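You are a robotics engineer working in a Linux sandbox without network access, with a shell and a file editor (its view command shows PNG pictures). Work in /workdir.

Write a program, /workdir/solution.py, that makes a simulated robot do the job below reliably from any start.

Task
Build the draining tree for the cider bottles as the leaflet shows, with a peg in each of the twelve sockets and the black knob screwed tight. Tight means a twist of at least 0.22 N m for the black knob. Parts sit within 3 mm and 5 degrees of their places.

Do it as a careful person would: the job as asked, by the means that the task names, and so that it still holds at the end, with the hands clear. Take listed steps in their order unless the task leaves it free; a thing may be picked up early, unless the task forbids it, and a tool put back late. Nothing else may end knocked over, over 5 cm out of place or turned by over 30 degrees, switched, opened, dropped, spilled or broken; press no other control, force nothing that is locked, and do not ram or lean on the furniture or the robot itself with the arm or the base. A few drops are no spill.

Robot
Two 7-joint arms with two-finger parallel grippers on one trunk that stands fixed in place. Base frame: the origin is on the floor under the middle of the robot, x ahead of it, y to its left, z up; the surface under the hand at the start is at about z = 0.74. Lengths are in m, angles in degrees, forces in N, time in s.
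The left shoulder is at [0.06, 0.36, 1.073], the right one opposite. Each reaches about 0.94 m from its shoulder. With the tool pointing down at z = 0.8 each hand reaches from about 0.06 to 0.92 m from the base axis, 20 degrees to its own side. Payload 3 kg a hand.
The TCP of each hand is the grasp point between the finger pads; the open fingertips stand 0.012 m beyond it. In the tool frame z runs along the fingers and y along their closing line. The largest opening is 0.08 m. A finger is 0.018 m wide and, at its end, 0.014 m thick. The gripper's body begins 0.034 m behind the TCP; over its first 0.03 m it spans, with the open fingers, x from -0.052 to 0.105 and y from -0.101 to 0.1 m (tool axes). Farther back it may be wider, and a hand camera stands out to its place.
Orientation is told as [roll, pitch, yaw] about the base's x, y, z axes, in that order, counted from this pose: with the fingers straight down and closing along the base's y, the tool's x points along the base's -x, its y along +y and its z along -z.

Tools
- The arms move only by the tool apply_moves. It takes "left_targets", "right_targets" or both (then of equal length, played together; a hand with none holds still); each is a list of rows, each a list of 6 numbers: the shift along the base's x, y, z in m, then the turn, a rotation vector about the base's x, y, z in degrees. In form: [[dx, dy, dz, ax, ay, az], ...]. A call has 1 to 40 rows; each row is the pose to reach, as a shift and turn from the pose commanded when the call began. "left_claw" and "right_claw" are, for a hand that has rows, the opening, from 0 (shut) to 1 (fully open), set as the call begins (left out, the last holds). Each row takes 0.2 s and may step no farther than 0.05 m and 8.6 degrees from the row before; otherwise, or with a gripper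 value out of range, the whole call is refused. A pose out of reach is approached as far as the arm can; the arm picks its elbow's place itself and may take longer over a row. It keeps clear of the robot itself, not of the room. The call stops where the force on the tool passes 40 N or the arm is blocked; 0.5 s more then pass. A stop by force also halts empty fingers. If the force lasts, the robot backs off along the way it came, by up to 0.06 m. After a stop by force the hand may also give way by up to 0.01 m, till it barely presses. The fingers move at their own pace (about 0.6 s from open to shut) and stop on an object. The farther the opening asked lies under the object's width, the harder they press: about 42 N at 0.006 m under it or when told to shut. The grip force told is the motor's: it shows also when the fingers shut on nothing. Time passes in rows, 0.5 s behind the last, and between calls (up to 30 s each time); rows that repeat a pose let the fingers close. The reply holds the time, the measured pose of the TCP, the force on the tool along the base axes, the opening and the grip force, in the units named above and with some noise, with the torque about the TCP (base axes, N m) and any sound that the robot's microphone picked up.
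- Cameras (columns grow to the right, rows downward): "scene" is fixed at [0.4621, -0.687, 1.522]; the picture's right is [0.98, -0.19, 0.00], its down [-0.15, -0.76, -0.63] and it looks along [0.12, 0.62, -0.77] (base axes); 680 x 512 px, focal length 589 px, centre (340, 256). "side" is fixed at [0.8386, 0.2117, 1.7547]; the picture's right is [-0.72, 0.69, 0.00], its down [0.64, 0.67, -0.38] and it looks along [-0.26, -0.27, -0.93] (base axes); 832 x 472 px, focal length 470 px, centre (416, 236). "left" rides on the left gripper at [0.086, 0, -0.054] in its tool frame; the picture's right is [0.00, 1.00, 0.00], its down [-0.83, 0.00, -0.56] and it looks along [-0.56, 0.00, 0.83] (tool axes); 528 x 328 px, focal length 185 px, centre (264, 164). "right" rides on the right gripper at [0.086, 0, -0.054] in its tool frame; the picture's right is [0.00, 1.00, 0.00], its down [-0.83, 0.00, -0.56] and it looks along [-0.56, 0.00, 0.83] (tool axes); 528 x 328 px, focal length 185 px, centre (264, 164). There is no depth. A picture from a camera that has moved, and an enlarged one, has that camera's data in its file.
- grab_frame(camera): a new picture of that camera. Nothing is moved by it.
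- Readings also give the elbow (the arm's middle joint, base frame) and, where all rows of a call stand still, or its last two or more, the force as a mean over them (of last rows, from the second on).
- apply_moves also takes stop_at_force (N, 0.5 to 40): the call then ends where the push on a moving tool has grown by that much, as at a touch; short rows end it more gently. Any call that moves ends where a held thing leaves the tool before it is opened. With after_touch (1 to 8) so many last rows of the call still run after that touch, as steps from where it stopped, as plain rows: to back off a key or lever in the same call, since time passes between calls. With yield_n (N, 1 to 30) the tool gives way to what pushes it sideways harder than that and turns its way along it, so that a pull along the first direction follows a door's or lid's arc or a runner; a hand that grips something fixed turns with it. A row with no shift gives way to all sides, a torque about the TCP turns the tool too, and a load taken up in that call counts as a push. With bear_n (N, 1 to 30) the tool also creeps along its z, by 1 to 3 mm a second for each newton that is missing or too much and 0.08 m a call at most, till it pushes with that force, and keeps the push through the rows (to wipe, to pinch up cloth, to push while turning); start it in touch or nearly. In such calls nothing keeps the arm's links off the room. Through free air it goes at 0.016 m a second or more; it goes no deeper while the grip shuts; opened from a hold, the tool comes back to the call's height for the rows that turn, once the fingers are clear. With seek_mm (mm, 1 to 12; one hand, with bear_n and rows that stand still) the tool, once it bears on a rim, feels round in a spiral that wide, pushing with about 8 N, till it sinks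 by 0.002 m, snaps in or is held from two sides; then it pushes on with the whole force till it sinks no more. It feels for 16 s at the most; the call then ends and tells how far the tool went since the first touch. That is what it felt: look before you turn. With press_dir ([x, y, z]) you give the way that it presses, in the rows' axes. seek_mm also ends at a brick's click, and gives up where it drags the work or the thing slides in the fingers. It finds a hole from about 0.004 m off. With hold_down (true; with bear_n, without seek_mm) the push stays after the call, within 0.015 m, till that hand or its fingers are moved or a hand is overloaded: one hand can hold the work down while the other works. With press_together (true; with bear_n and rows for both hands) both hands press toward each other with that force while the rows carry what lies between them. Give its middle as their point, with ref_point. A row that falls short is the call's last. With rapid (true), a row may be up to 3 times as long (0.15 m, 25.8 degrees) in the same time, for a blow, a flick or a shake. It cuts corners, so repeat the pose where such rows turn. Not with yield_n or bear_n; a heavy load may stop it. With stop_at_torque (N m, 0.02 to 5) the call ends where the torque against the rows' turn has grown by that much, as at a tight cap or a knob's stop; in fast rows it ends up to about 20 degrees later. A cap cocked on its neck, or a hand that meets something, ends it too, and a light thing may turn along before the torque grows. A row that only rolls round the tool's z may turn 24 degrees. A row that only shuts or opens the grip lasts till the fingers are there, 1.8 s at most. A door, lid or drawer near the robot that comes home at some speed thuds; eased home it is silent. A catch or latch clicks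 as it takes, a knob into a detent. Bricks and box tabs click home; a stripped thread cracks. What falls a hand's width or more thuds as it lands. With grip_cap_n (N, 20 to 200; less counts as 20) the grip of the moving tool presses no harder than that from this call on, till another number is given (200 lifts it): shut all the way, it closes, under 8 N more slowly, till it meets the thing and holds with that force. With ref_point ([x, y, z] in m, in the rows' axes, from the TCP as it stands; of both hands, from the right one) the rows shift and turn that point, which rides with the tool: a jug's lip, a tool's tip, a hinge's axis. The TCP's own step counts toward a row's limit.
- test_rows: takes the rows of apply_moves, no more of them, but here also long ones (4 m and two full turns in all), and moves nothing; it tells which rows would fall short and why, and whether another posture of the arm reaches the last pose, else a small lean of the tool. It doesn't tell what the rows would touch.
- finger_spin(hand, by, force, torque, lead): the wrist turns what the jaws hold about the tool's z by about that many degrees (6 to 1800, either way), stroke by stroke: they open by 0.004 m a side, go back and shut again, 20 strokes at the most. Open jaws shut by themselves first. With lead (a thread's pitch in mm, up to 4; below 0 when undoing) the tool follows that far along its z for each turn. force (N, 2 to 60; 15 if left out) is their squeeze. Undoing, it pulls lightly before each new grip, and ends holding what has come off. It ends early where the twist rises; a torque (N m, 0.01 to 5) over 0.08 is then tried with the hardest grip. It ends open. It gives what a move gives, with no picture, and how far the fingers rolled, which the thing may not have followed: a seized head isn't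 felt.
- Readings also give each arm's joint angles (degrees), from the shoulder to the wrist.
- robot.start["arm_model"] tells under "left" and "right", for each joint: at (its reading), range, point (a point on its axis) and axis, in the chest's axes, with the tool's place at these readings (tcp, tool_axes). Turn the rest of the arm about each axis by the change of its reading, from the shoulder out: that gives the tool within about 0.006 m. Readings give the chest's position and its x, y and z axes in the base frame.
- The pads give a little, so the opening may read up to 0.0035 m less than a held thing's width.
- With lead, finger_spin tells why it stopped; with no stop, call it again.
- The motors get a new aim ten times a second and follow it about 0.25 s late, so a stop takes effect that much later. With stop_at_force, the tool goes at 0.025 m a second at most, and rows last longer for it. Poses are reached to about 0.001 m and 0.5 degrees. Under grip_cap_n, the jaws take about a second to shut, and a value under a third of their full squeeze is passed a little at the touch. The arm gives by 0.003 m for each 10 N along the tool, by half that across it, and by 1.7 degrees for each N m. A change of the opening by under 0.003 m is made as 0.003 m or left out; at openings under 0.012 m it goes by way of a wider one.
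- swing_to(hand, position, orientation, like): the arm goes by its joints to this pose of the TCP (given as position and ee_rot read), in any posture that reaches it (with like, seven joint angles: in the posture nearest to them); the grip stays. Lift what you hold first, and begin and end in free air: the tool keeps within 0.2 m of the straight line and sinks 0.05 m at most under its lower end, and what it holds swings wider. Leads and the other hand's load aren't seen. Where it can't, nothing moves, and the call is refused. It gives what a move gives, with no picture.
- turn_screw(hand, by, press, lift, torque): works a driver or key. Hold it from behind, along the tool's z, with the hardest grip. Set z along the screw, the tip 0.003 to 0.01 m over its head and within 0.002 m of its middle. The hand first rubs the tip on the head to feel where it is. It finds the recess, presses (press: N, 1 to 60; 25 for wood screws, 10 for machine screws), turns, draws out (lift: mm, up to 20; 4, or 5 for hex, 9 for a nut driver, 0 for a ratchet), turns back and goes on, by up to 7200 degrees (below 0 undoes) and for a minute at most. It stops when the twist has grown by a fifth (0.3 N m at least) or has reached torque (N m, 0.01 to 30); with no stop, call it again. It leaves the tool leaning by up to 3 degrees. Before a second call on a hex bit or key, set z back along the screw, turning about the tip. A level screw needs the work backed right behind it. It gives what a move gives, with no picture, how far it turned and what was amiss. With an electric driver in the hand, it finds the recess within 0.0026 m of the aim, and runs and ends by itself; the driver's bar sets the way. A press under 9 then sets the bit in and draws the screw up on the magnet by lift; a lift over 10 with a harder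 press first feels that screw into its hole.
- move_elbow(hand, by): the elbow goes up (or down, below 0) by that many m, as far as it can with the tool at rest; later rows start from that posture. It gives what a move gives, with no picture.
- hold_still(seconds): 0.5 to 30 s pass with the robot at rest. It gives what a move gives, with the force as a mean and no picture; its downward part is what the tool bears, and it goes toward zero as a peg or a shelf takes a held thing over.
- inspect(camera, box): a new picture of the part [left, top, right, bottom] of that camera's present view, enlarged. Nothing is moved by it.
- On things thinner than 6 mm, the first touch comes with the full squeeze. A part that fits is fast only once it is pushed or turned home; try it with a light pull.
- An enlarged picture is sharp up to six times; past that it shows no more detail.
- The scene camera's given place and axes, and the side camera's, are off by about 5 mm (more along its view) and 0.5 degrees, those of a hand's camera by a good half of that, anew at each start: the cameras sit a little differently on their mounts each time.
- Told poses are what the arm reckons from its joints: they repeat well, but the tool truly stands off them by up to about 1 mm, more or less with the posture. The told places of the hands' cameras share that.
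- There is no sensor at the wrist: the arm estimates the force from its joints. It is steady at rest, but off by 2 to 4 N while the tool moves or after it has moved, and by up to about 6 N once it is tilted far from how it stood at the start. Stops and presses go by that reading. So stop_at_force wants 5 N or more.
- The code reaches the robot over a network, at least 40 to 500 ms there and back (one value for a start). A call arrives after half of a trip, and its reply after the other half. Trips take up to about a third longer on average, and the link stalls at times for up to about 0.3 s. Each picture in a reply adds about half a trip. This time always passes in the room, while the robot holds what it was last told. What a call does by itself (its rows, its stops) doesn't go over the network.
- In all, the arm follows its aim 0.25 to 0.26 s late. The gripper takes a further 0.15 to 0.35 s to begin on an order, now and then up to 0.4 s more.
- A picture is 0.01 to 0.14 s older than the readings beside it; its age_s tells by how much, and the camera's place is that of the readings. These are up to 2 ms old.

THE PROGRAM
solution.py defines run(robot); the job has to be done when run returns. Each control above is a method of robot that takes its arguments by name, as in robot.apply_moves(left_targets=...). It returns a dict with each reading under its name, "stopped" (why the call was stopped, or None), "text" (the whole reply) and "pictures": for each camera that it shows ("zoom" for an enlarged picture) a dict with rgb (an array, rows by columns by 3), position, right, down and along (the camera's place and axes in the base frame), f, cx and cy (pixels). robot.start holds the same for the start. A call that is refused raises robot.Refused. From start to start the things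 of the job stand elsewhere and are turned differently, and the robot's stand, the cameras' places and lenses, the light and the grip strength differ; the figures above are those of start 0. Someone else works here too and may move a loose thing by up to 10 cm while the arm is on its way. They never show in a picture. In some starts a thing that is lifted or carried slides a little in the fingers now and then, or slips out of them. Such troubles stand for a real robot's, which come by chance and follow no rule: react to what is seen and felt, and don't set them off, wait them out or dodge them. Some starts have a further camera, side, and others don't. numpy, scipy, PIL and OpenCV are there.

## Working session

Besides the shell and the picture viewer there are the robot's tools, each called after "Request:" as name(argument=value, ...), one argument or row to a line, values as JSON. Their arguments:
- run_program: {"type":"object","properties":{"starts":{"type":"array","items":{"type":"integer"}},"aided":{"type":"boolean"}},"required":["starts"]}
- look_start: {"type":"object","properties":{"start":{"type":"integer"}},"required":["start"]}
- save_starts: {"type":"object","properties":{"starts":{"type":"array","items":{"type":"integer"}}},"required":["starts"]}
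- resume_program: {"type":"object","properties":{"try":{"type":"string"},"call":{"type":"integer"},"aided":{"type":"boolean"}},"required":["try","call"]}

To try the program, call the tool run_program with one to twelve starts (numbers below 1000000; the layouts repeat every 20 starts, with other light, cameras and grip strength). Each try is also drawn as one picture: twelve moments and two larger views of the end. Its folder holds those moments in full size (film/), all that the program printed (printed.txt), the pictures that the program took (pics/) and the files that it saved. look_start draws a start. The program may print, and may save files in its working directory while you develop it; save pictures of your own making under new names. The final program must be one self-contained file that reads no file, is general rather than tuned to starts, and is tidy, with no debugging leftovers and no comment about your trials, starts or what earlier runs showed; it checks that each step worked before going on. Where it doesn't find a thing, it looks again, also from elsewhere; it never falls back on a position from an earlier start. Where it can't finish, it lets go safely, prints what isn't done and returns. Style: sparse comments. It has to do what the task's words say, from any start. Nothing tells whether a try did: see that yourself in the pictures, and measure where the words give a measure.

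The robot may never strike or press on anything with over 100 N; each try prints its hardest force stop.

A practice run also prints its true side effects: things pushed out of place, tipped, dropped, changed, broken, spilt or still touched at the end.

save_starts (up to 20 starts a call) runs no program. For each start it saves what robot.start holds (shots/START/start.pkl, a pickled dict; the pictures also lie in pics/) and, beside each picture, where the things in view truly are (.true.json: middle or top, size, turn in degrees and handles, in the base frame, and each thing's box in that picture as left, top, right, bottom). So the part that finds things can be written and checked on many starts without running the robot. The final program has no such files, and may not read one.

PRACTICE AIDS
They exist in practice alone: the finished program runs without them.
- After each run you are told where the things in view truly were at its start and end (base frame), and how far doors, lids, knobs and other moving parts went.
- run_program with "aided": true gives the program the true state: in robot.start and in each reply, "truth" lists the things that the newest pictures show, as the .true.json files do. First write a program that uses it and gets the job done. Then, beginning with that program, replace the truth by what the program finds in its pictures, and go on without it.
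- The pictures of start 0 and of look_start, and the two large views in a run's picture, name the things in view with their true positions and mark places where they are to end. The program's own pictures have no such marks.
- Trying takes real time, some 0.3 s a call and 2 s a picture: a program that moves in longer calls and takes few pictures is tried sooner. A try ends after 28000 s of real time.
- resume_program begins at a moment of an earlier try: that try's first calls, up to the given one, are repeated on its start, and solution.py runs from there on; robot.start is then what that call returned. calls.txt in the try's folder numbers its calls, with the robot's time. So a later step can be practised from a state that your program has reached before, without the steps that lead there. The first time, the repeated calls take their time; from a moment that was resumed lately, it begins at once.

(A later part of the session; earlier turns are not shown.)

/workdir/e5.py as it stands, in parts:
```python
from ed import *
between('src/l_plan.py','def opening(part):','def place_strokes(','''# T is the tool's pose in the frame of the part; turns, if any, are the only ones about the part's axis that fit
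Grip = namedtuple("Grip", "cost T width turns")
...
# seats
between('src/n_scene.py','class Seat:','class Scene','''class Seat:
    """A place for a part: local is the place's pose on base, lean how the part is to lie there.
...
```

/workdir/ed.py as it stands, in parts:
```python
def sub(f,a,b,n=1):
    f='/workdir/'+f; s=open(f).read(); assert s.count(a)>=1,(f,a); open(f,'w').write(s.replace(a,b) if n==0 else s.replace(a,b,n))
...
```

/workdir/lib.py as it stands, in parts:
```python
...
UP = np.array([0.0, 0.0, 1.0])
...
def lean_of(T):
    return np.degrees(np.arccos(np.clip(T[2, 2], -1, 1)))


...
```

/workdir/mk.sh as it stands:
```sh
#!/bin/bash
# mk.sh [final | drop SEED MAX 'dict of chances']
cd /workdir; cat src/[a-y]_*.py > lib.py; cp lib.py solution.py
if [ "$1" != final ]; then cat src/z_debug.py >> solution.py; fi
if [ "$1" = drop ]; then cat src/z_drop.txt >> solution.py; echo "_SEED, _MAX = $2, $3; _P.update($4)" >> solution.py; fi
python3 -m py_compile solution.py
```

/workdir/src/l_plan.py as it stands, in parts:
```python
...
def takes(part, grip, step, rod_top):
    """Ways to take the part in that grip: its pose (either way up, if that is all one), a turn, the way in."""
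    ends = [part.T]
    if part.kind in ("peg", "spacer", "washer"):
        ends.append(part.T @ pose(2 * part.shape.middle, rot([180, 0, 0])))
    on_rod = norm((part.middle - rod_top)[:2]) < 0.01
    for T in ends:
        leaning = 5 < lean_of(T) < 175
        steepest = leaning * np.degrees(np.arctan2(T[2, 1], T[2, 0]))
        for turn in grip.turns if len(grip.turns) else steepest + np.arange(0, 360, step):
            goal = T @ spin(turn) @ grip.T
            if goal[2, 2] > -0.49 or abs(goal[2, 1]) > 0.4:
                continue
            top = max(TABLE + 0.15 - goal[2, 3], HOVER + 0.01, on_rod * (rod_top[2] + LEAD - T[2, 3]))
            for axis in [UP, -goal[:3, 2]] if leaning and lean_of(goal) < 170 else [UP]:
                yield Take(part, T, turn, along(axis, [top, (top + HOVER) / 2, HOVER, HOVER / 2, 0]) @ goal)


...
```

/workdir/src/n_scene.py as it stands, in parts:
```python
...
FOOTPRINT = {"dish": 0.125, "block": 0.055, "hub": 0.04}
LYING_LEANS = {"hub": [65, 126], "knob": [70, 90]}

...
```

Request:
run_program(
  starts=[6,11,0,2,3,5,7,9,10,12],
  aided=true,
)

```text
start 6: the program ran to its end; ended at 431 s after 261 calls; force stops 0; side effects: none; picture: runs/025_start6/film.png
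truly, at the start (base frame, m): enamel drip dish middle [0.401, 0.078, 0.856], turned -91.0 degrees; six-socket hub middle [0.55, 0.385, 0.773], turned 43.0 degrees; tree peg middle [0.393, 0.433, 0.799], turned -101.0 degrees; tree peg middle [0.384, 0.386, 0.799], turned -101.0 degrees; tree peg middle [0.374, 0.338, 0.799], turned -101.0 degrees; tree peg middle [0.44, 0.423, 0.799], turned -101.0 degrees; tree peg middle [0.431, 0.376, 0.799], turned -101.0 degrees; tree peg middle [0.421, 0.329, 0.799], turned -101.0 degrees; six-socket hub middle [0.608, -0.001, 0.773], turned -71.0 degrees; tree peg middle [0.358, -0.095, 0.799], turned -93.0 degrees; tree peg middle [0.356, -0.143, 0.799], turned -93.0 degrees; tree peg middle [0.353, -0.191, 0.799], turned -93.0 degrees; tree peg middle [0.406, -0.097, 0.799], turned -93.0 degrees; tree peg middle [0.404, -0.145, 0.799], turned -93.0 degrees; tree peg middle [0.401, -0.193, 0.799], turned -93.0 degrees; blue spacer middle [0.374, 0.233, 0.762], turned -134.0 degrees
truly, at the end (base frame, m): enamel drip dish middle [0.401, 0.078, 0.856], turned -91.0 degrees; six-socket hub middle [0.4, 0.078, 0.914], turned 1.0 degrees; tree peg middle [0.393, 0.433, 0.799], turned -101.0 degrees; tree peg middle [0.357, 0.051, 0.824], turned 30.0 degrees; tree peg middle [0.446, 0.105, 0.824], turned -146.0 degrees; tree peg middle [0.44, 0.423, 0.799], turned -101.0 degrees; tree peg middle [0.431, 0.376, 0.799], turned -101.0 degrees; tree peg middle [0.447, 0.052, 0.824], turned 171.0 degrees; six-socket hub middle [0.402, 0.078, 0.803], turned -29.0 degrees; tree peg middle [0.358, -0.095, 0.799], turned -93.0 degrees; tree peg middle [0.356, -0.143, 0.799], turned -93.0 degrees; tree peg middle [0.353, -0.191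, 0.799], turned -93.0 degrees; tree peg middle [0.4, 0.131, 0.824], turned -138.0 degrees; tree peg middle [0.402, 0.026, 0.824], turned -103.0 degrees; tree peg middle [0.355, 0.103, 0.824], turned -142.0 degrees; blue spacer middle [0.401, 0.077, 0.858], turned -180.0 degrees
the knob has slipped out of the fingers; trying again
no hand can take a knob; trying again
no hand can take a knob; trying again
no hand can take a knob; trying again
no hand can take a knob; trying again
no hand can take a knob; trying again
no hand can take a knob; trying again
Stopped: no knob could be put in. Not done: the knob, the upper pegs.

start 11: the program ran to its end; ended at 769 s after 400 calls; force stops 0; side effects: none; picture: runs/025_start11/film.png
truly, at the start (base frame, m): enamel drip dish middle [0.75, 0.006, 0.856], turned 97.0 degrees; six-socket hub middle [0.786, 0.245, 0.773], turned 136.0 degrees; tree peg middle [0.511, 0.293, 0.799], turned -101.0 degrees; tree peg middle [0.502, 0.246, 0.799], turned -101.0 degrees; tree peg middle [0.492, 0.199, 0.799], turned -101.0 degrees; tree peg middle [0.558, 0.284, 0.799], turned -101.0 degrees; tree peg middle [0.549, 0.237, 0.799], turned -101.0 degrees; tree peg middle [0.539, 0.19, 0.799], turned -101.0 degrees; six-socket hub middle [0.822, -0.233, 0.773], turned 135.0 degrees; tree peg middle [0.553, -0.173, 0.799], turned -119.0 degrees; tree peg middle [0.53, -0.215, 0.799], turned -119.0 degrees; tree peg middle [0.507, -0.257, 0.799], turned -119.0 degrees; tree peg middle [0.595, -0.196, 0.799], turned -119.0 degrees; tree peg middle [0.572, -0.238, 0.799], turned -119.0 degrees; tree peg middle [0.549, -0.28, 0.799], turned -119.0 degrees; blue spacer middle [0.579, 0.007, 0.762],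 turned 50.0 degrees
truly, at the end (base frame, m): enamel drip dish middle [0.75, 0.006, 0.856], turned 97.0 degrees; six-socket hub middle [0.75, 0.006, 0.803], turned 148.0 degrees; tree peg middle [0.797, 0.031, 0.824], turned -98.0 degrees; tree peg middle [0.802, 0.005, 0.935], turned -35.0 degrees; tree peg middle [0.725, 0.051, 0.935], turned -114.0 degrees; tree peg middle [0.752, 0.058, 0.824], turned -90.0 degrees; tree peg middle [0.723, -0.039, 0.935], turned -153.0 degrees; six-socket hub middle [0.75, 0.006, 0.914], turned 179.0 degrees; tree peg middle [0.777, 0.051, 0.935], turned -92.0 degrees; tree peg middle [0.704, -0.019, 0.824], turned -162.0 degrees; tree peg middle [0.795, -0.021, 0.824], turned -124.0 degrees; tree peg middle [0.698, 0.007, 0.935], turned -82.0 degrees; tree peg middle [0.775, -0.04, 0.935], turned -165.0 degrees; tree peg middle [0.749, -0.047, 0.824], turned -158.0 degrees; blue spacer middle [0.75, 0.006, 0.858], turned 110.0 degrees; brass collar middle [0.749, 0.006, 0.952], turned 172.0 degrees
the hub has slipped out of the fingers; trying again
the peg has slipped out of the fingers; trying again

start 0: the program ran to its end; ended at 764 s after 406 calls; force stops 0; side effects: none; picture: runs/025_start0/film.png
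truly, at the start (base frame, m): enamel drip dish middle [0.602, -0.02, 0.856], turned -72.0 degrees; six-socket hub middle [0.75, 0.197, 0.773], turned 104.0 degrees; tree peg middle [0.598, 0.29, 0.799], turned -111.0 degrees; tree peg middle [0.581, 0.245, 0.799], turned -111.0 degrees; tree peg middle [0.564, 0.2, 0.799], turned -111.0 degrees; tree peg middle [0.643, 0.273, 0.799], turned -111.0 degrees; tree peg middle [0.626, 0.228, 0.799], turned -111.0 degrees; tree peg middle [0.608, 0.183, 0.799], turned -111.0 degrees; six-socket hub middle [0.782, -0.366, 0.773], turned 152.0 degrees; tree peg middle [0.477, -0.2, 0.799], turned -96.0 degrees; tree peg middle [0.472, -0.248, 0.799], turned -96.0 degrees; tree peg middle [0.466, -0.295, 0.799], turned -96.0 degrees; tree peg middle [0.525, -0.205, 0.799], turned -96.0 degrees; tree peg middle [0.519, -0.253, 0.799], turned -96.0 degrees; tree peg middle [0.514, -0.301, 0.799], turned -96.0 degrees; blue spacer middle [0.413, 0.372, 0.762], turned 160.0 degrees
truly, at the end (base frame, m): enamel drip dish middle [0.602, -0.02, 0.856], turned -72.0 degrees; six-socket hub middle [0.602, -0.019, 0.803], turned 152.0 degrees; tree peg middle [0.654, -0.018, 0.935], turned -126.0 degrees; tree peg middle [0.558, -0.047, 0.824], turned 142.0 degrees; tree peg middle [0.647, 0.008, 0.824], turned -49.0 degrees; tree peg middle [0.549, -0.02, 0.935], turned 141.0 degrees; tree peg middle [0.626, 0.027, 0.935], turned -115.0 degrees; tree peg middle [0.604, -0.072, 0.824], turned 180.0 degrees; six-socket hub middle [0.601, -0.019, 0.914], turned -179.0 degrees; tree peg middle [0.629, -0.064, 0.935], turned -127.0 degrees; tree peg middle [0.576, -0.065, 0.935], turned -126.0 degrees; tree peg middle [0.574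, 0.025, 0.935], turned -18.0 degrees; tree peg middle [0.601, 0.033, 0.824], turned -100.0 degrees; tree peg middle [0.556, 0.006, 0.824], turned -71.0 degrees; tree peg middle [0.649, -0.044, 0.824], turned 164.0 degrees; blue spacer middle [0.601, -0.02, 0.858], turned -170.0 degrees
the hub has slipped out of the fingers; trying again
the peg has slipped out of the fingers; trying again

start 2: the program ran to its end; ended at 513 s after 264 calls; force stops 0; side effects: none; picture: runs/025_start2/film.png
truly, at the start (base frame, m): enamel drip dish middle [0.685, -0.008, 0.856], turned 98.0 degrees; six-socket hub middle [0.828, 0.21, 0.773], turned -9.0 degrees; tree peg middle [0.629, 0.326, 0.799], turned -64.0 degrees; tree peg middle [0.65, 0.283, 0.799], turned -64.0 degrees; tree peg middle [0.671, 0.24, 0.799], turned -64.0 degrees; tree peg middle [0.672, 0.347, 0.799], turned -64.0 degrees; tree peg middle [0.693, 0.304, 0.799], turned -64.0 degrees; tree peg middle [0.714, 0.261, 0.799], turned -64.0 degrees; six-socket hub middle [0.721, -0.198, 0.773], turned 98.0 degrees; tree peg middle [0.497, -0.197, 0.799], turned -112.0 degrees; tree peg middle [0.479, -0.241, 0.799], turned -112.0 degrees; tree peg middle [0.461, -0.286, 0.799], turned -112.0 degrees; tree peg middle [0.542, -0.215, 0.799], turned -112.0 degrees; tree peg middle [0.523, -0.259, 0.799], turned -112.0 degrees; tree peg middle [0.505, -0.304, 0.799], turned -112.0 degrees; blue spacer middle [0.641, 0.152, 0.762], turned -111.0 degrees
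truly, at the end (base frame, m): enamel drip dish middle [0.685, -0.008, 0.856], turned 98.0 degrees; six-socket hub middle [0.828, 0.21, 0.773], turned -9.0 degrees; tree peg middle [0.695, 0.044, 0.824], turned -9.0 degrees; tree peg middle [0.65, 0.283, 0.799], turned -64.0 degrees; tree peg middle [0.671, 0.24, 0.799], turned -64.0 degrees; tree peg middle [0.672, 0.347, 0.799], turned -64.0 degrees; tree peg middle [0.693, 0.304, 0.799], turned -64.0 degrees; tree peg middle [0.714, 0.261, 0.799], turned -64.0 degrees; six-socket hub middle [0.684, -0.008, 0.803], turned -41.0 degrees; tree peg middle [0.734, 0.01, 0.824], turned -143.0 degrees; tree peg middle [0.635, -0.025, 0.824], turned -79.0 degrees; tree peg middle [0.461, -0.286, 0.799], turned -112.0 degrees; tree peg middle [0.645, 0.026, 0.824], turned -37.0 degrees; tree peg middle [0.674, -0.059, 0.824], turned 171.0 degrees; tree peg middle [0.724, -0.042, 0.824], turned -173.0 degrees; blue spacer middle [0.658, 0.04, 0.77], turned -52.0 degrees
the hub has slipped out of the fingers; trying again
the spacer has slipped out of the fingers; trying again
no hand can take a spacer; trying again
no hand can take a spacer; trying again
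no hand can take a spacer; trying again
no hand can take a spacer; trying again
no hand can take a spacer; trying again
no hand can take a spacer; trying again
Stopped: no spacer could be put in. Not done: the spacer, the upper hub, the washer, the knob, the upper pegs.

start 3: the program ran to its end; ended at 579 s after 273 calls; force stops 0; side effects: none; picture: runs/025_start3/film.png
truly, at the start (base frame, m): enamel drip dish middle [0.562, 0.131, 0.856], turned -10.0 degrees; six-socket hub middle [0.542, 0.391, 0.773], turned 77.0 degrees; tree peg middle [0.304, 0.397, 0.799], turned -75.0 degrees; tree peg middle [0.316, 0.351, 0.799], turned -75.0 degrees; tree peg middle [0.329, 0.304, 0.799], turned -75.0 degrees; tree peg middle [0.351, 0.409, 0.799], turned -75.0 degrees; tree peg middle [0.363, 0.363, 0.799], turned -75.0 degrees; tree peg middle [0.375, 0.317, 0.799], turned -75.0 degrees; six-socket hub middle [0.543, -0.308, 0.773], turned -115.0 degrees; tree peg middle [0.406, -0.045, 0.799], turned -125.0 degrees; tree peg middle [0.378, -0.084, 0.799], turned -125.0 degrees; tree peg middle [0.35, -0.123, 0.799], turned -125.0 degrees; tree peg middle [0.445, -0.072, 0.799], turned -125.0 degrees; tree peg middle [0.417, -0.111, 0.799], turned -125.0 degrees; tree peg middle [0.389, -0.151, 0.799], turned -125.0 degrees; blue spacer middle [0.694, 0.308, 0.762], turned 50.0 degrees
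truly, at the end (base frame, m): enamel drip dish middle [0.562, 0.131, 0.856], turned -10.0 degrees; six-socket hub middle [0.563, 0.131, 0.803], turned 28.0 degrees; tree peg middle [0.304, 0.397, 0.799], turned -75.0 degrees; tree peg middle [0.316, 0.351, 0.799], turned -75.0 degrees; tree peg middle [0.329, 0.305, 0.799], turned -75.0 degrees; tree peg middle [0.35, 0.41, 0.799], turned -75.0 degrees; tree peg middle [0.518, 0.157, 0.824], turned -18.0 degrees; tree peg middle [0.518, 0.105, 0.824], turned -7.0 degrees; six-socket hub middle [0.562, 0.131, 0.914], turned -64.0 degrees; tree peg middle [0.565, 0.183, 0.824], turned -21.0 degrees; tree peg middle [0.378, -0.084, 0.799], turned -125.0 degrees; tree peg middle [0.35, -0.123, 0.799], turned -125.0 degrees; tree peg middle [0.608, 0.103, 0.824], turned -108.0 degrees; tree peg middle [0.562, 0.078, 0.824], turned -123.0 degrees; tree peg middle [0.609, 0.156, 0.824], turned -73.0 degrees; blue spacer middle [0.562, 0.13, 0.858], turned 51.0 degrees
the hub has slipped out of the fingers; trying again
the washer has slipped out of the fingers; trying again
no hand can take a washer; trying again
no hand can take a washer; trying again
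no hand can take a washer; trying again
no hand can take a washer; trying again
no hand can take a washer; trying again
no hand can take a washer; trying again
Stopped: no washer could be put in. Not done: the washer, the knob, the upper pegs.

start 5: the program ran to its end; ended at 532 s after 271 calls; force stops 0; side effects: none; picture: runs/025_start5/film.png
truly, at the start (base frame, m): enamel drip dish middle [0.456, 0.111, 0.856], turned -150.0 degrees; six-socket hub middle [0.706, 0.115, 0.773], turned -120.0 degrees; tree peg middle [0.452, 0.424, 0.799], turned -97.0 degrees; tree peg middle [0.446, 0.376, 0.799], turned -97.0 degrees; tree peg middle [0.44, 0.328, 0.799], turned -97.0 degrees; tree peg middle [0.499, 0.418, 0.799], turned -97.0 degrees; tree peg middle [0.494, 0.37, 0.799], turned -97.0 degrees; tree peg middle [0.488, 0.323, 0.799], turned -97.0 degrees; six-socket hub middle [0.604, -0.128, 0.773], turned 15.0 degrees; tree peg middle [0.415, -0.096, 0.799], turned -103.0 degrees; tree peg middle [0.405, -0.143, 0.799], turned -103.0 degrees; tree peg middle [0.394, -0.189, 0.799], turned -103.0 degrees; tree peg middle [0.462, -0.107, 0.799], turned -103.0 degrees; tree peg middle [0.451, -0.153, 0.799], turned -103.0 degrees; tree peg middle [0.441, -0.2, 0.799], turned -103.0 degrees; blue spacer middle [0.557, 0.305, 0.762], turned -151.0 degrees
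truly, at the end (base frame, m): enamel drip dish middle [0.456, 0.111, 0.856], turned -150.0 degrees; six-socket hub middle [0.457, 0.111, 0.803], turned -152.0 degrees; tree peg middle [0.451, 0.424, 0.799], turned -97.0 degrees; tree peg middle [0.446, 0.376, 0.799], turned -97.0 degrees; tree peg middle [0.44, 0.328, 0.799], turned -97.0 degrees; tree peg middle [0.501, 0.083, 0.824], turned -120.0 degrees; tree peg middle [0.455, 0.059, 0.824], turned -169.0 degrees; tree peg middle [0.41, 0.086, 0.824], turned 121.0 degrees; six-socket hub middle [0.456, 0.112, 0.914], turned -1.0 degrees; tree peg middle [0.415, -0.096, 0.799], turned -103.0 degrees; tree peg middle [0.405, -0.142, 0.799], turned -103.0 degrees; tree peg middle [0.394, -0.189, 0.799], turned -103.0 degrees; tree peg middle [0.412, 0.139, 0.824], turned 3.0 degrees; tree peg middle [0.459, 0.163, 0.824], turned -27.0 degrees; tree peg middle [0.503, 0.135, 0.824], turned -14.0 degrees; blue spacer middle [0.456, 0.111, 0.858], turned -166.0 degrees
the knob has slipped out of the fingers; trying again
no hand can take a knob; trying again
no hand can take a knob; trying again
no hand can take a knob; trying again
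no hand can take a knob; trying again
no hand can take a knob; trying again
no hand can take a knob; trying again
Stopped: no knob could be put in. Not done: the knob, the upper pegs.

start 7: the program ran to its end; ended at 1148 s after 579 calls; force stops 0; side effects: none; picture: runs/025_start7/film.png
truly, at the start (base frame, m): enamel drip dish middle [0.536, -0.038, 0.856], turned -68.0 degrees; six-socket hub middle [0.328, 0.173, 0.773], turned 84.0 degrees; tree peg middle [0.41, 0.255, 0.799], turned -90.0 degrees; tree peg middle [0.411, 0.207, 0.799], turned -90.0 degrees; tree peg middle [0.411, 0.159, 0.799], turned -90.0 degrees; tree peg middle [0.458, 0.255, 0.799], turned -90.0 degrees; tree peg middle [0.459, 0.207, 0.799], turned -90.0 degrees; tree peg middle [0.459, 0.159, 0.799], turned -90.0 degrees; six-socket hub middle [0.559, -0.302, 0.773], turned 51.0 degrees; tree peg middle [0.391, -0.227, 0.799], turned -84.0 degrees; tree peg middle [0.396, -0.275, 0.799], turned -84.0 degrees; tree peg middle [0.402, -0.322, 0.799], turned -84.0 degrees; tree peg middle [0.439, -0.222, 0.799], turned -84.0 degrees; tree peg middle [0.444, -0.269, 0.799], turned -84.0 degrees; tree peg middle [0.449, -0.317, 0.799], turned -84.0 degrees; blue spacer middle [0.647, 0.153, 0.762], turned 173.0 degrees
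truly, at the end (base frame, m): enamel drip dish middle [0.536, -0.038, 0.856], turned -68.0 degrees; six-socket hub middle [0.537, -0.038, 0.803], turned 154.0 degrees; tree peg middle [0.564, -0.082, 0.935], turned -125.0 degrees; tree peg middle [0.559, 0.009, 0.935], turned -81.0 degrees; tree peg middle [0.588, -0.035, 0.935], turned -97.0 degrees; tree peg middle [0.584, -0.061, 0.824], turned -157.0 degrees; tree peg middle [0.58, -0.008, 0.824], turned -14.0 degrees; tree peg middle [0.49, -0.015, 0.824], turned -92.0 degrees; six-socket hub middle [0.536, -0.037, 0.914], turned 123.0 degrees; tree peg middle [0.507, 0.007, 0.935], turned -37.0 degrees; tree peg middle [0.484, -0.04, 0.935], turned -158.0 degrees; tree peg middle [0.512, -0.084, 0.935], turned -63.0 degrees; tree peg middle [0.541, -0.09, 0.824], turned -109.0 degrees; tree peg middle [0.494, -0.067, 0.824], turned 49.0 degrees; tree peg middle [0.533, 0.015, 0.824], turned 6.0 degrees; blue spacer middle [0.536, -0.038, 0.858], turned 158.0 degrees
the hub has slipped out of the fingers; trying again
the peg has slipped out of the fingers; trying again
the hub isn't where it was; trying again

start 9: the program ran to its end; ended at 814 s after 437 calls; force stops 0; side effects: none; picture: runs/025_start9/film.png
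truly, at the start (base frame, m): enamel drip dish middle [0.469, 0.108, 0.856], turned -3.0 degrees; six-socket hub middle [0.718, 0.279, 0.773], turned 106.0 degrees; tree peg middle [0.448, 0.369, 0.799], turned -62.0 degrees; tree peg middle [0.47, 0.327, 0.799], turned -62.0 degrees; tree peg middle [0.493, 0.285, 0.799], turned -62.0 degrees; tree peg middle [0.49, 0.392, 0.799], turned -62.0 degrees; tree peg middle [0.513, 0.349, 0.799], turned -62.0 degrees; tree peg middle [0.535, 0.307, 0.799], turned -62.0 degrees; six-socket hub middle [0.703, 0.132, 0.773], turned -69.0 degrees; tree peg middle [0.435, -0.076, 0.799], turned -72.0 degrees; tree peg middle [0.45, -0.122, 0.799], turned -72.0 degrees; tree peg middle [0.465, -0.167, 0.799], turned -72.0 degrees; tree peg middle [0.48, -0.061, 0.799], turned -72.0 degrees; tree peg middle [0.495, -0.107, 0.799], turned -72.0 degrees; tree peg middle [0.511, -0.152, 0.799], turned -72.0 degrees; blue spacer middle [0.555, 0.495, 0.762], turned 1.0 degrees
truly, at the end (base frame, m): enamel drip dish middle [0.469, 0.108, 0.856], turned -3.0 degrees; six-socket hub middle [0.469, 0.108, 0.914], turned 70.0 degrees; tree peg middle [0.417, 0.099, 0.935], turned 50.0 degrees; tree peg middle [0.451, 0.059, 0.935], turned -106.0 degrees; tree peg middle [0.429, 0.075, 0.824], turned 153.0 degrees; tree peg middle [0.519, 0.09, 0.824], turned -41.0 degrees; tree peg middle [0.52, 0.117, 0.935], turned -72.0 degrees; tree peg middle [0.479, 0.056, 0.824], turned -129.0 degrees; six-socket hub middle [0.47, 0.108, 0.803], turned -141.0 degrees; tree peg middle [0.487, 0.157, 0.935], turned -36.0 degrees; tree peg middle [0.435, 0.149, 0.935], turned -83.0 degrees; tree peg middle [0.461, 0.16, 0.824], turned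 111.0 degrees; tree peg middle [0.502, 0.068, 0.935], turned -2.0 degrees; tree peg middle [0.42, 0.126, 0.824], turned 46.0 degrees; tree peg middle [0.511, 0.141, 0.824], turned -3.0 degrees; blue spacer middle [0.469, 0.108, 0.858], turned -15.0 degrees
the hub has slipped out of the fingers; trying again
the washer has slipped out of the fingers; trying again
the knob has slipped out of the fingers; trying again

start 10: the program ran to its end; ended at 869 s after 409 calls; force stops 0; side effects: none; picture: runs/025_start10/film.png
truly, at the start (base frame, m): enamel drip dish middle [0.525, 0.085, 0.856], turned -4.0 degrees; six-socket hub middle [0.724, 0.225, 0.773], turned 88.0 degrees; tree peg middle [0.466, 0.393, 0.799], turned -78.0 degrees; tree peg middle [0.476, 0.346, 0.799], turned -78.0 degrees; tree peg middle [0.487, 0.3, 0.799], turned -78.0 degrees; tree peg middle [0.513, 0.403, 0.799], turned -78.0 degrees; tree peg middle [0.523, 0.357, 0.799], turned -78.0 degrees; tree peg middle [0.533, 0.31, 0.799], turned -78.0 degrees; six-socket hub middle [0.722, -0.193, 0.773], turned -15.0 degrees; tree peg middle [0.438, -0.119, 0.799], turned -90.0 degrees; tree peg middle [0.438, -0.167, 0.799], turned -90.0 degrees; tree peg middle [0.438, -0.215, 0.799], turned -90.0 degrees; tree peg middle [0.486, -0.119, 0.799], turned -90.0 degrees; tree peg middle [0.486, -0.167, 0.799], turned -90.0 degrees; tree peg middle [0.486, -0.215, 0.799], turned -90.0 degrees; blue spacer middle [0.409, 0.383, 0.762], turned -78.0 degrees
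truly, at the end (base frame, m): enamel drip dish middle [0.525, 0.085, 0.856], turned -4.0 degrees; six-socket hub middle [0.526, 0.085, 0.803], turned 32.0 degrees; tree peg middle [0.473, 0.083, 0.935], turned 138.0 degrees; tree peg middle [0.501, 0.039, 0.935], turned -139.0 degrees; tree peg middle [0.577, 0.088, 0.935], turned -70.0 degrees; tree peg middle [0.481, 0.056, 0.824], turned 44.0 degrees; tree peg middle [0.528, 0.032, 0.824], turned -94.0 degrees; tree peg middle [0.572, 0.06, 0.824], turned -40.0 degrees; six-socket hub middle [0.525, 0.085, 0.914], turned 3.0 degrees; tree peg middle [0.497, 0.13, 0.935], turned -35.0 degrees; tree peg middle [0.549, 0.132, 0.935], turned 2.0 degrees; tree peg middle [0.553, 0.041, 0.935], turned -124.0 degrees; tree peg middle [0.479, 0.11, 0.824], turned -70.0 degrees; tree peg middle [0.523, 0.137, 0.824], turned -21.0 degrees; tree peg middle [0.57, 0.112, 0.824], turned 124.0 degrees; blue spacer middle [0.524, 0.085, 0.858], turned -123.0 degrees
the peg has slipped out of the fingers; trying again
the peg has slipped out of the fingers; trying again

start 12: the program ran to its end; ended at 1076 s after 531 calls; force stops 0; side effects: none; picture: runs/025_start12/film.png
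truly, at the start (base frame, m): enamel drip dish middle [0.668, 0.006, 0.856], turned -77.0 degrees; six-socket hub middle [0.766, 0.224, 0.773], turned -7.0 degrees; tree peg middle [0.568, 0.282, 0.799], turned -90.0 degrees; tree peg middle [0.567, 0.234, 0.799], turned -90.0 degrees; tree peg middle [0.567, 0.186, 0.799], turned -90.0 degrees; tree peg middle [0.616, 0.282, 0.799], turned -90.0 degrees; tree peg middle [0.615, 0.234, 0.799], turned -90.0 degrees; tree peg middle [0.615, 0.186, 0.799], turned -90.0 degrees; six-socket hub middle [0.891, -0.266, 0.773], turned 11.0 degrees; tree peg middle [0.606, -0.176, 0.799], turned -81.0 degrees; tree peg middle [0.614, -0.223, 0.799], turned -81.0 degrees; tree peg middle [0.621, -0.27, 0.799], turned -81.0 degrees; tree peg middle [0.653, -0.168, 0.799], turned -81.0 degrees; tree peg middle [0.661, -0.215, 0.799], turned -81.0 degrees; tree peg middle [0.669, -0.263, 0.799], turned -81.0 degrees; blue spacer middle [0.499, 0.229, 0.762], turned -85.0 degrees
truly, at the end (base frame, m): enamel drip dish middle [0.668, 0.006, 0.856], turned -77.0 degrees; six-socket hub middle [0.668, 0.006, 0.803], turned -149.0 degrees; tree peg middle [0.713, 0.033, 0.824], turned -62.0 degrees; tree peg middle [0.695, -0.039, 0.935], turned -151.0 degrees; tree peg middle [0.623, -0.02, 0.824], turned -129.0 degrees; tree peg middle [0.693, 0.051, 0.935], turned -38.0 degrees; tree peg middle [0.642, -0.04, 0.935], turned -145.0 degrees; tree peg middle [0.622, 0.031, 0.824], turned -78.0 degrees; six-socket hub middle [0.668, 0.006, 0.914], turned 61.0 degrees; tree peg middle [0.669, -0.046, 0.824], turned -69.0 degrees; tree peg middle [0.615, 0.005, 0.935], turned -66.0 degrees; tree peg middle [0.714, -0.02,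 0.824], turned -118.0 degrees; tree peg middle [0.667, 0.059, 0.824], turned -47.0 degrees; tree peg middle [0.641, 0.051, 0.935], turned 8.0 degrees; tree peg middle [0.72, 0.006, 0.935], turned -91.0 degrees; blue spacer middle [0.668, 0.006, 0.858], turned 138.0 degrees
the hub has slipped out of the fingers; trying again
the spacer has slipped out of the fingers; trying again
```

```bash
cd /workdir && for s in 6 11 0 2 3 5 7 9 10 12; do echo "== $s"; grep "DROP\|\] recover\|plan ASKEW\|TROUBLE\|REFUSED\|NONE\|set_down\|SLID\|MOVED\|real" runs/025_start$s/log.txt | grep -v "no hand can" | sed 's/  */ /g; s/ q\[.*//; s/ cpu.*//' | uniq -f1 | cut -c1-130 | awk '!(/NONE/ && seen[$4 $6]++)'; done
```

```text
== 6
[156|112] SLID peg [-0.3 -0.1 15. ] [-0.1 -0.8 -0. ] n9 0.67 0.69 0.82 0.77 0.75 0.98 0.68 0.75 0.75
[313|218] DROP knob at [ 253.9 -122.2 979.1] lean 0
[318|220] bring: TROUBLE the knob has slipped out of the fingers
[342|238] recover knob found L180 at[317.5 -73.4 757. ]
[342|238] plan NONE knob to dish
[342|238] plan NONE knob to table0
[342|238] plan NONE knob to table70
[342|238] plan NONE knob to table90
[419|259] install: TROUBLE no knob could be put in
[431|261] real 602
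== 11
[292|194] DROP hub at [ 822.8 -232.6 890.4] lean 0
[297|196] bring: TROUBLE the hub has slipped out of the fingers
[317|212] recover hub found L0 at[ 819. -169.7 773. ] truth[-0. 0.3 0. ] dyaw -0.3
[622|297] DROP peg at [ 784.3 149.8 1391.7] lean 35
[626|299] bring: TROUBLE the peg has slipped out of the fingers
[640|309] recover peg found L90 at[776.9 287.8 744.9] truth[-0.1 -0.2 -0.1]
[640|309] plan ASKEW peg to hub left cost 3.24 tilt 75 lean 15 h 88 w 10 at[768.7 233.4 745. ]
[769|400] real 983
== 0
[46|36] DROP hub at [ 676.4 68.3 1017.6] lean 0
[51|38] bring: TROUBLE the hub has slipped out of the fingers
[73|53] recover hub found L0 at[638.6 25.4 780.8] truth[ 0.6 -0.6 -0.2] dyaw -0.9
[73|53] plan ASKEW hub to dish left cost 6.35 tilt 55 lean 55 h 58 w 26 at[638.6 25.4 747.8]
[164|106] DROP peg at [ 643.2 -203.9 896.5] lean 15
[168|108] bring: TROUBLE the peg has slipped out of the fingers
[180|118] recover peg found L90 at[ 731.9 -160.8 744.9] truth[-0.1 0.2 -0.1]
[180|118] plan ASKEW peg to hub right cost 4.18 tilt 75 lean 15 h 88 w 10 at[ 785.7 -172. 745. ]
[226|147] SLID peg [-1. 0.1 15. ] [ 0. -1.2 -0. ] n9 0.73 0.69 0.66 0.83 0.85 0.92 0.73 0.74 0.70
[764|406] real 1068
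== 2
[52|36] DROP hub at [ 721.4 -121.3 974.3] lean 1
[57|38] bring: TROUBLE the hub has slipped out of the fingers
[91|58] recover hub found L126 at[ 780.2 -143.8 770. ] truth[-0.8 0.2 0. ] dyaw -29.0
[91|58] plan ASKEW hub to dish right cost 6.93 tilt 105 lean 21 h 32 w 52 at[ 801.6 -159.8 789.4]
[354|212] DROP spacer at [669.5 108.3 934.4] lean 0
[358|214] bring: TROUBLE the spacer has slipped out of the fingers
[395|238] recover spacer found L0 at[658.5 39.5 770.3] truth[ 0.5 -0.5 0.3]
[395|238] plan NONE spacer to dish
[395|238] plan NONE spacer to table0
[395|238] plan NONE spacer to table90
[498|262] install: TROUBLE no spacer could be put in
[513|264] real 697
== 3
[62|37] DROP hub at [575. 324.6 945.5] lean 3
[68|39] bring: TROUBLE the hub has slipped out of the fingers
[106|57] recover hub found L64 at[623.4 349.8 776.8] truth[ 0.4 -1.2 0.8] dyaw 23.0
[106|57] plan ASKEW hub to dish left cost 2.75 tilt 75 lean 11 h 58 w 26 at[605.6 326.1 762.3]
[405|225] DROP washer at [ 582.3 100. 1010. ] lean 1
[410|227] bring: TROUBLE the washer has slipped out of the fingers
[443|249] recover washer found L0 at[608.7 68.2 753. ]
[443|249] plan NONE washer to dish
[443|249] plan NONE washer to table0
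[443|249] plan NONE washer to table90
[561|272] install: TROUBLE no washer could be put in
[579|273] real 769
== 5
[373|222] DROP knob at [ 561.8 70.7 1006.9] lean 1
[378|224] bring: TROUBLE the knob has slipped out of the fingers
[424|246] recover knob found L180 at[526.4 105.2 764.8]
[424|246] plan NONE knob to dish
[424|246] plan NONE knob to table0
[424|246] plan NONE knob to table70
[424|246] plan NONE knob to table90
[518|269] install: TROUBLE no knob could be put in
[532|271] real 664
== 7
[59|37] DROP hub at [ 572.5 -233.1 941.9] lean 4
[66|39] bring: TROUBLE the hub has slipped out of the fingers
[90|53] recover hub found L0 at[ 605.7 -426. 773. ] truth[ 0.7 -0. 0. ] dyaw -0.0
[269|158] DROP peg at [ 455.5 -119.8 894.9] lean 29
[273|160] bring: TROUBLE the peg has slipped out of the fingers
[318|185] recover peg found L113 at[424.4 -81.8 765. ] truth[-0.6 0.2 0. ]
[318|185] plan ASKEW peg to hub right cost 3.28 tilt 60 lean 7 h 88 w 10 at[472.5 -65.6 786.3]
[355|200] SLID peg [4.4 0.1 3.1] [-0. -0.7 0. ] n9 0.57 0.61 0.68 0.54 0.54 0.51 0.42 0.52 0.57
[418|237] recover peg found L105 at[441.5 -35.7 766.1] truth[-0.5 -0.7 0.1]
[418|237] plan ASKEW peg to hub right cost 3.05 tilt 60 lean 15 h 88 w 10 at[388.3 -34.5 780.2]
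[454|253] bring: TROUBLE the hub isn't where it was
[527|307] feed: TROUBLE the peg doesn't go in
[544|317] set_down
[573|333] recover peg found L90 at[358. 53.2 744.9] truth[-0. -0.8 -0.1]
[573|333] plan ASKEW peg to hub right cost 5.41 tilt 75 lean 15 h 100 w 10 at[405.3 25.2 745. ]
[1148|579] real 1475
== 9
[51|37] DROP hub at [718. 281.6 964.7] lean 0
[55|39] bring: TROUBLE the hub has slipped out of the fingers
[82|57] recover hub found L0 at[718.2 277.9 773. ] truth[ 0.2 -0.1 0. ] dyaw 0.1
[348|234] pick: TROUBLE the washer has slipped out of the fingers
[372|251] recover washer found L0 at[607.8 -78.9 745. ]
[416|280] DROP knob at [ 364.1 -250. 890.4] lean 0
[422|282] bring: TROUBLE the knob has slipped out of the fingers
[447|300] recover knob found L0 at[ 410.1 -189.4 757. ]
[467|311] SLID knob [-1.1 -0.1 3.9] [ 0.1 0.5 -0. ] n9 0.76 0.98 0.97 0.43 0.33 0.28 0.16 0.25 0.18
[744|388] SLID peg [-0.4 0.3 13.9] [-0. 0.2 0. ] n9 0.56 0.56 0.75 0.65 0.86 0.88 0.73 0.58 0.69
[776|410] SLID peg [ 0.6 -0. 12.9] [-0.1 0.1 -0. ] n9 0.52 0.43 0.56 0.54 0.71 0.62 0.65 0.59 0.46
[814|437] real 1141
== 10
[70|39] SLID hub [ 0.9 -0.1 -2.9] [-0.1 0.1 -0.1] n9 0.75 0.61 0.31 0.30 0.21 0.20 0.18 0.19 0.24
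[141|79] DROP peg at [ 572.4 -136.6 921.3] lean 2
[146|81] bring: TROUBLE the peg has slipped out of the fingers
[176|97] recover peg found L90 at[626.7 -44.1 744.9] truth[ 0.7 -1.1 -0.1]
[176|97] plan ASKEW peg to hub right cost 4.49 tilt 90 lean 0 h 88 w 10 at[606. -95.1 745. ]
[202|108] SLID peg [-3.5 -0.2 -0.2] [ 0. 0.1 -0.2] n9 0.47 0.84 0.84 0.68 0.66 0.63 0.62 0.49 0.49
[293|163] DROP peg at [524.6 363.1 907.1] lean 2
[298|165] bring: TROUBLE the peg has slipped out of the fingers
[316|175] recover peg found L71 at[543.9 247.5 761.6] truth[ 0.9 -0.5 -0.4]
[316|175] plan ASKEW peg to hub left cost 5.33 tilt 90 lean 19 h 88 w 10 at[550.6 195.8 744.1]
[869|409] real 1119
== 12
[60|38] DROP hub at [754.4 164.2 945.3] lean 0
[65|40] bring: TROUBLE the hub has slipped out of the fingers
[89|54] recover hub found L64 at[748.3 140.7 776.7] truth[-0.7 -1.3 0.7] dyaw 22.3
[89|54] plan ASKEW hub to dish left cost 2.81 tilt 75 lean 11 h 58 w 26 at[735.5 113.9 762.4]
[118|65] SLID hub [-7.8 -0.2 7.9] [ 0. -16.5 0. ] n134 0.39 0.19 0.34 0.30 0.41 0.44 0.13 0.15 0.12
[222|132] plan ASKEW hub to dish left cost 8.39 tilt 60 lean 60 h 58 w 26 at[667.4 5.4 770. ]
[459|274] DROP spacer at [586.2 191.8 978.3] lean 9
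[464|276] bring: TROUBLE the spacer has slipped out of the fingers
[486|291] recover spacer found L90 at[683.5 189.4 753. ] truth[-0.5 -0.6 1. ]
[486|291] plan NONE spacer to dish
[486|291] plan NONE spacer to table0
[486|291] plan ASKEW spacer to table90 left cost 9.18 tilt 105 lean 15 h 35 w 26 at[670.9 208. 753. ]
[534|316] recover spacer found L90 at[745.6 212.7 753. ] truth[-1.4 -0.3 1. ]
[534|316] plan ASKEW spacer to table90 left cost 3.49 tilt 90 lean 0 h 35 w 26 at[761.8 196.9 753. ]
[585|341] recover spacer found L90 at[740.5 207.8 753. ] truth[-0.5 -0.2 1. ]
[585|341] plan ASKEW spacer to dish left cost 11.13 tilt 60 lean 30 h 25 w 26 at[756.5 191.9 753. ]
[1059|521] SLID peg [ 0. -0.2 8.1] [0.1 0. 0. ] n9 0.74 0.82 0.84 0.96 0.82 0.65 0.70 0.65 0.72
[1076|531] real 1410
```

```bash
cd /workdir && python3 - <<'E'
from ed import *
sub('src/l_plan.py',"for axis in [UP, -goal[:3, 2]] if leaning and lean_of(goal) < 170 else [UP]:","for axis in [UP, -goal[:3, 2]] if part.askew and not on_rod and lean_of(goal) < 170 else [UP]:")
sub('src/n_scene.py','"knob": [70, 90]}','"knob": [70, 105]}')
E
export OMP_NUM_THREADS=1 OPENBLAS_NUM_THREADS=1; ./mk.sh; cat t15.py; (python3 t15.py 'runs/025_start[2356]/plan*.pkl' | awk '!s[$1]++' ; python3 t16.py 20 washer:0:dish knob:180:table knob:180:dish > /tmp/a.txt) & python3 t16.py 20 spacer:0:dish spacer:90:dish knob:0:dish knob:70:dish > /tmp/b.txt; wait; cat /tmp/a.txt /tmp/b.txt
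```

```text
from feas import *
import glob
for f in sorted(sum([glob.glob(a) for a in sys.argv[1:]],[])):
    job,part,goal=load(f); out=[]
    for s in ([goal],*job.scene.stations(part)):
        p=job.plan([part],s); out.append(show(p))
        if p: break
    print(f[5:],part.kind,f'L{lean_of(part.T):.0f}',(part.middle*1000).round(),'r',round(norm((part.middle-job.scene.dish.T[:3,3])[:2])*1000),out,flush=True)
025_start2/plan238.pkl spacer L0 [658.  40. 770.] r 55 ['left cost 6.4 tilt 45 lean 45 h 35 w 26']
025_start2/plan243.pkl spacer L0 [658.  40. 770.] r 55 ['left cost 6.6 tilt 45 lean 45 h 35 w 26']
025_start2/plan247.pkl spacer L0 [658.  40. 770.] r 55 ['left cost 6.2 tilt 45 lean 45 h 35 w 26']
025_start2/plan251.pkl spacer L0 [658.  40. 770.] r 55 ['left cost 6.1 tilt 45 lean 45 h 35 w 26']
025_start2/plan255.pkl spacer L0 [658.  40. 770.] r 55 ['left cost 6.1 tilt 45 lean 45 h 35 w 26']
025_start2/plan262.pkl spacer L0 [658.  40. 770.] r 54 ['left cost 6.8 tilt 45 lean 45 h 35 w 26']
025_start2/plan58.pkl hub L126 [ 780. -144.  770.] r 167 ['right cost 6.4 tilt 105 lean 21 h 32 w 52']
025_start3/plan249.pkl washer L0 [609.  68. 753.] r 78 ['NONE', 'NONE', 'NONE']
025_start3/plan254.pkl washer L0 [609.  68. 753.] r 78 ['NONE', 'NONE', 'NONE']
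025_start3/plan258.pkl washer L0 [609.  68. 753.] r 78 ['NONE', 'NONE', 'NONE']
025_start3/plan262.pkl washer L0 [609.  68. 753.] r 78 ['NONE', 'NONE', 'NONE']
025_start3/plan266.pkl washer L0 [609.  68. 753.] r 78 ['NONE', 'NONE', 'NONE']
025_start3/plan272.pkl washer L0 [609.  68. 753.] r 78 ['NONE', 'NONE', 'NONE']
025_start3/plan57.pkl hub L64 [623. 350. 777.] r 228 ['left cost 2.3 tilt 75 lean 11 h 58 w 26']
025_start5/plan246.pkl knob L180 [526. 105. 765.] r 70 ['NONE', 'NONE', 'NONE', 'left cost 6.2 tilt 135 lean 45 h 16 w 39']
025_start5/plan251.pkl knob L180 [526. 105. 765.] r 71 ['NONE', 'NONE', 'NONE', 'left cost 6.1 tilt 135 lean 45 h 16 w 39']
025_start5/plan255.pkl knob L180 [526. 105. 765.] r 70 ['NONE', 'NONE', 'NONE', 'left cost 6.2 tilt 135 lean 45 h 16 w 39']
025_start5/plan259.pkl knob L180 [526. 105. 765.] r 71 ['NONE', 'NONE', 'NONE', 'left cost 6.1 tilt 135 lean 45 h 16 w 39']
025_start5/plan263.pkl knob L180 [526. 105. 765.] r 71 ['NONE', 'NONE', 'NONE', 'left cost 6.5 tilt 135 lean 45 h 16 w 39']
025_start5/plan269.pkl knob L180 [526. 105. 765.] r 70 ['NONE', 'NONE', 'NONE', 'left cost 6.7 tilt 135 lean 45 h 16 w 39']
025_start6/plan238.pkl knob L180 [318. -73. 757.] r 173 ['NONE', 'NONE', 'NONE', 'left cost 5.5 tilt 135 lean 45 h 16 w 39']
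025_start6/plan243.pkl knob L180 [318. -73. 757.] r 173 ['NONE', 'NONE', 'NONE', 'left cost 5.5 tilt 135 lean 45 h 16 w 39']
025_start6/plan247.pkl knob L180 [318. -73. 757.] r 173 ['NONE', 'NONE', 'NONE', 'left cost 5.5 tilt 135 lean 45 h 16 w 39']
025_start6/plan251.pkl knob L180 [318. -73. 757.] r 172 ['NONE', 'NONE', 'NONE', 'left cost 5.5 tilt 135 lean 45 h 16 w 39']
025_start6/plan255.pkl knob L180 [318. -73. 757.] r 172 ['NONE', 'NONE', 'NONE', 'left cost 5.5 tilt 135 lean 45 h 16 w 39']
025_start6/plan259.pkl knob L180 [318. -73. 757.] r 173 ['NONE', 'NONE', 'NONE', 'left cost 5.5 tilt 135 lean 45 h 16 w 39']
Still running in the background as job /tmp/bash_jobs.1000/c0309b18cadd (pid 7106).
```

```bash
cat /tmp/a.txt /tmp/b.txt; ps aux | grep t16 | head
```

```text
washer:0:dish {'none': 17, 0: 3} [0, 1, 2, 3, 4, 5, 6, 7, 8, 9, 11, 13, 15, 16, 17, 18, 19] 403s
knob:180:table {3: 17, 'none': 3} [1, 4, 11] 163s
spacer:0:dish {0: 17, 'none': 3} [6, 7, 11] 187s
spacer:90:dish {'none': 19, 0: 1} [0, 1, 2, 3, 4, 5, 6, 7, 8, 9, 10, 11, 12, 13, 14, 15, 16, 17, 19] 116s
knob:0:dish {1: 8, 'none': 12} [1, 2, 3, 5, 7, 8, 9, 11, 13, 15, 17, 18] 326s
knob:70:dish {'none': 20} [0, 1, 2, 3, 4, 5, 6, 7, 8, 9, 10, 11, 12, 13, 14, 15, 16, 17, 18, 19] 97s
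agent     7341  0.0  0.0   4320  2632 ?        S    11:59   0:00 grep t16
```

```bash
cd /workdir && pkill -f t16.py; ls runs/025_start3/ | grep jpg | tail -30 | tr '\n' ' '; grep -n "examine" runs/025_start[2357]/log.txt | cut -c1-120 | head -20
```

```text
fit045.jpg fit046.jpg fit047.jpg fit048.jpg fit049.jpg fit050.jpg fit051.jpg fit052.jpg fit053.jpg fit054.jpg fit055.jpg fit056.jpg fit057.jpg fit058.jpg fit059.jpg fit060.jpg fit061.jpg fit062.jpg fit063.jpg fit064.jpg fit065.jpg fit066.jpg fit067.jpg fit068.jpg fit069.jpg fit070.jpg fit071.jpg fit072.jpg fit073.jpg fit074.jpg runs/025_start2/log.txt:26:[91|58]   fit#18 examine hub share 0.86 d[-1.4 -0.6  0.7] r[-1.9  2.1 -2.1] at[ 801.6 -159.8 
runs/025_start2/log.txt:114:[395|238]   fit#63 examine spacer share 0.89 d[-1.   2.5  1.2] r[-0.2 -1.1  0.3] at[658.9  3
runs/025_start3/log.txt:24:[95|54]   fit#17 examine hub share 0.90 d[3.8 3.  0.4] r[ 4.4 -4.8 -2.9] at[605.6 326.1 761.5
runs/025_start3/log.txt:132:[443|249]   fit#69 examine washer share 0.92 d[ 4.1 -0.1 -5.8] r[-28.6  -7.1 117.5] at[609.3
runs/025_start5/log.txt:127:[424|246]   fit#67 examine knob share 0.91 d[-0.9 -0.4 -2.6] r[0.2 0.4 0.3] at[526.5 105.3 7
runs/025_start7/log.txt:25:[90|53]   fit#17 examine hub share 0.89 d[ 0.3 -1.3  0.5] r[-0.2 -0.4  1. ] at[ 605.9 -426.  
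runs/025_start7/log.txt:89:[318|185]   fit#49 examine peg share 0.95 d[ 1.1 -3.4 -1.2] r[-2.2  0.8 -0. ] at[472.5 -65.6 
runs/025_start7/log.txt:90:[318|185]   fit#50 examine peg share 0.96 d[-0. -0. -0.] r[ 0.  0. -0.] at[472.5 -65.6 786.7]
runs/025_start7/log.txt:115:[418|237]   fit#65 examine peg share 0.91 d[-0.8  2.6  1.9] r[ 0.   1.5 -0.1] at[388.8 -34.5
runs/025_start7/log.txt:116:[418|237]   fit#66 examine peg share 0.93 d[ 0.  -0.  -0.5] r[ 0.  -0.1 -0. ] at[388.3 -34.5
runs/025_start7/log.txt:165:[573|333]   fit#77 examine peg share 0.89 d[1.8 0.7 0. ] r[0.4 0.1 0. ] at[405.3  25.2 746.2
runs/025_start7/log.txt:166:[573|333]   fit#78 examine peg share 0.89 d[ 0. -0.  0.] r[-0.   0.   0.1] at[405.3  25.2 74
```

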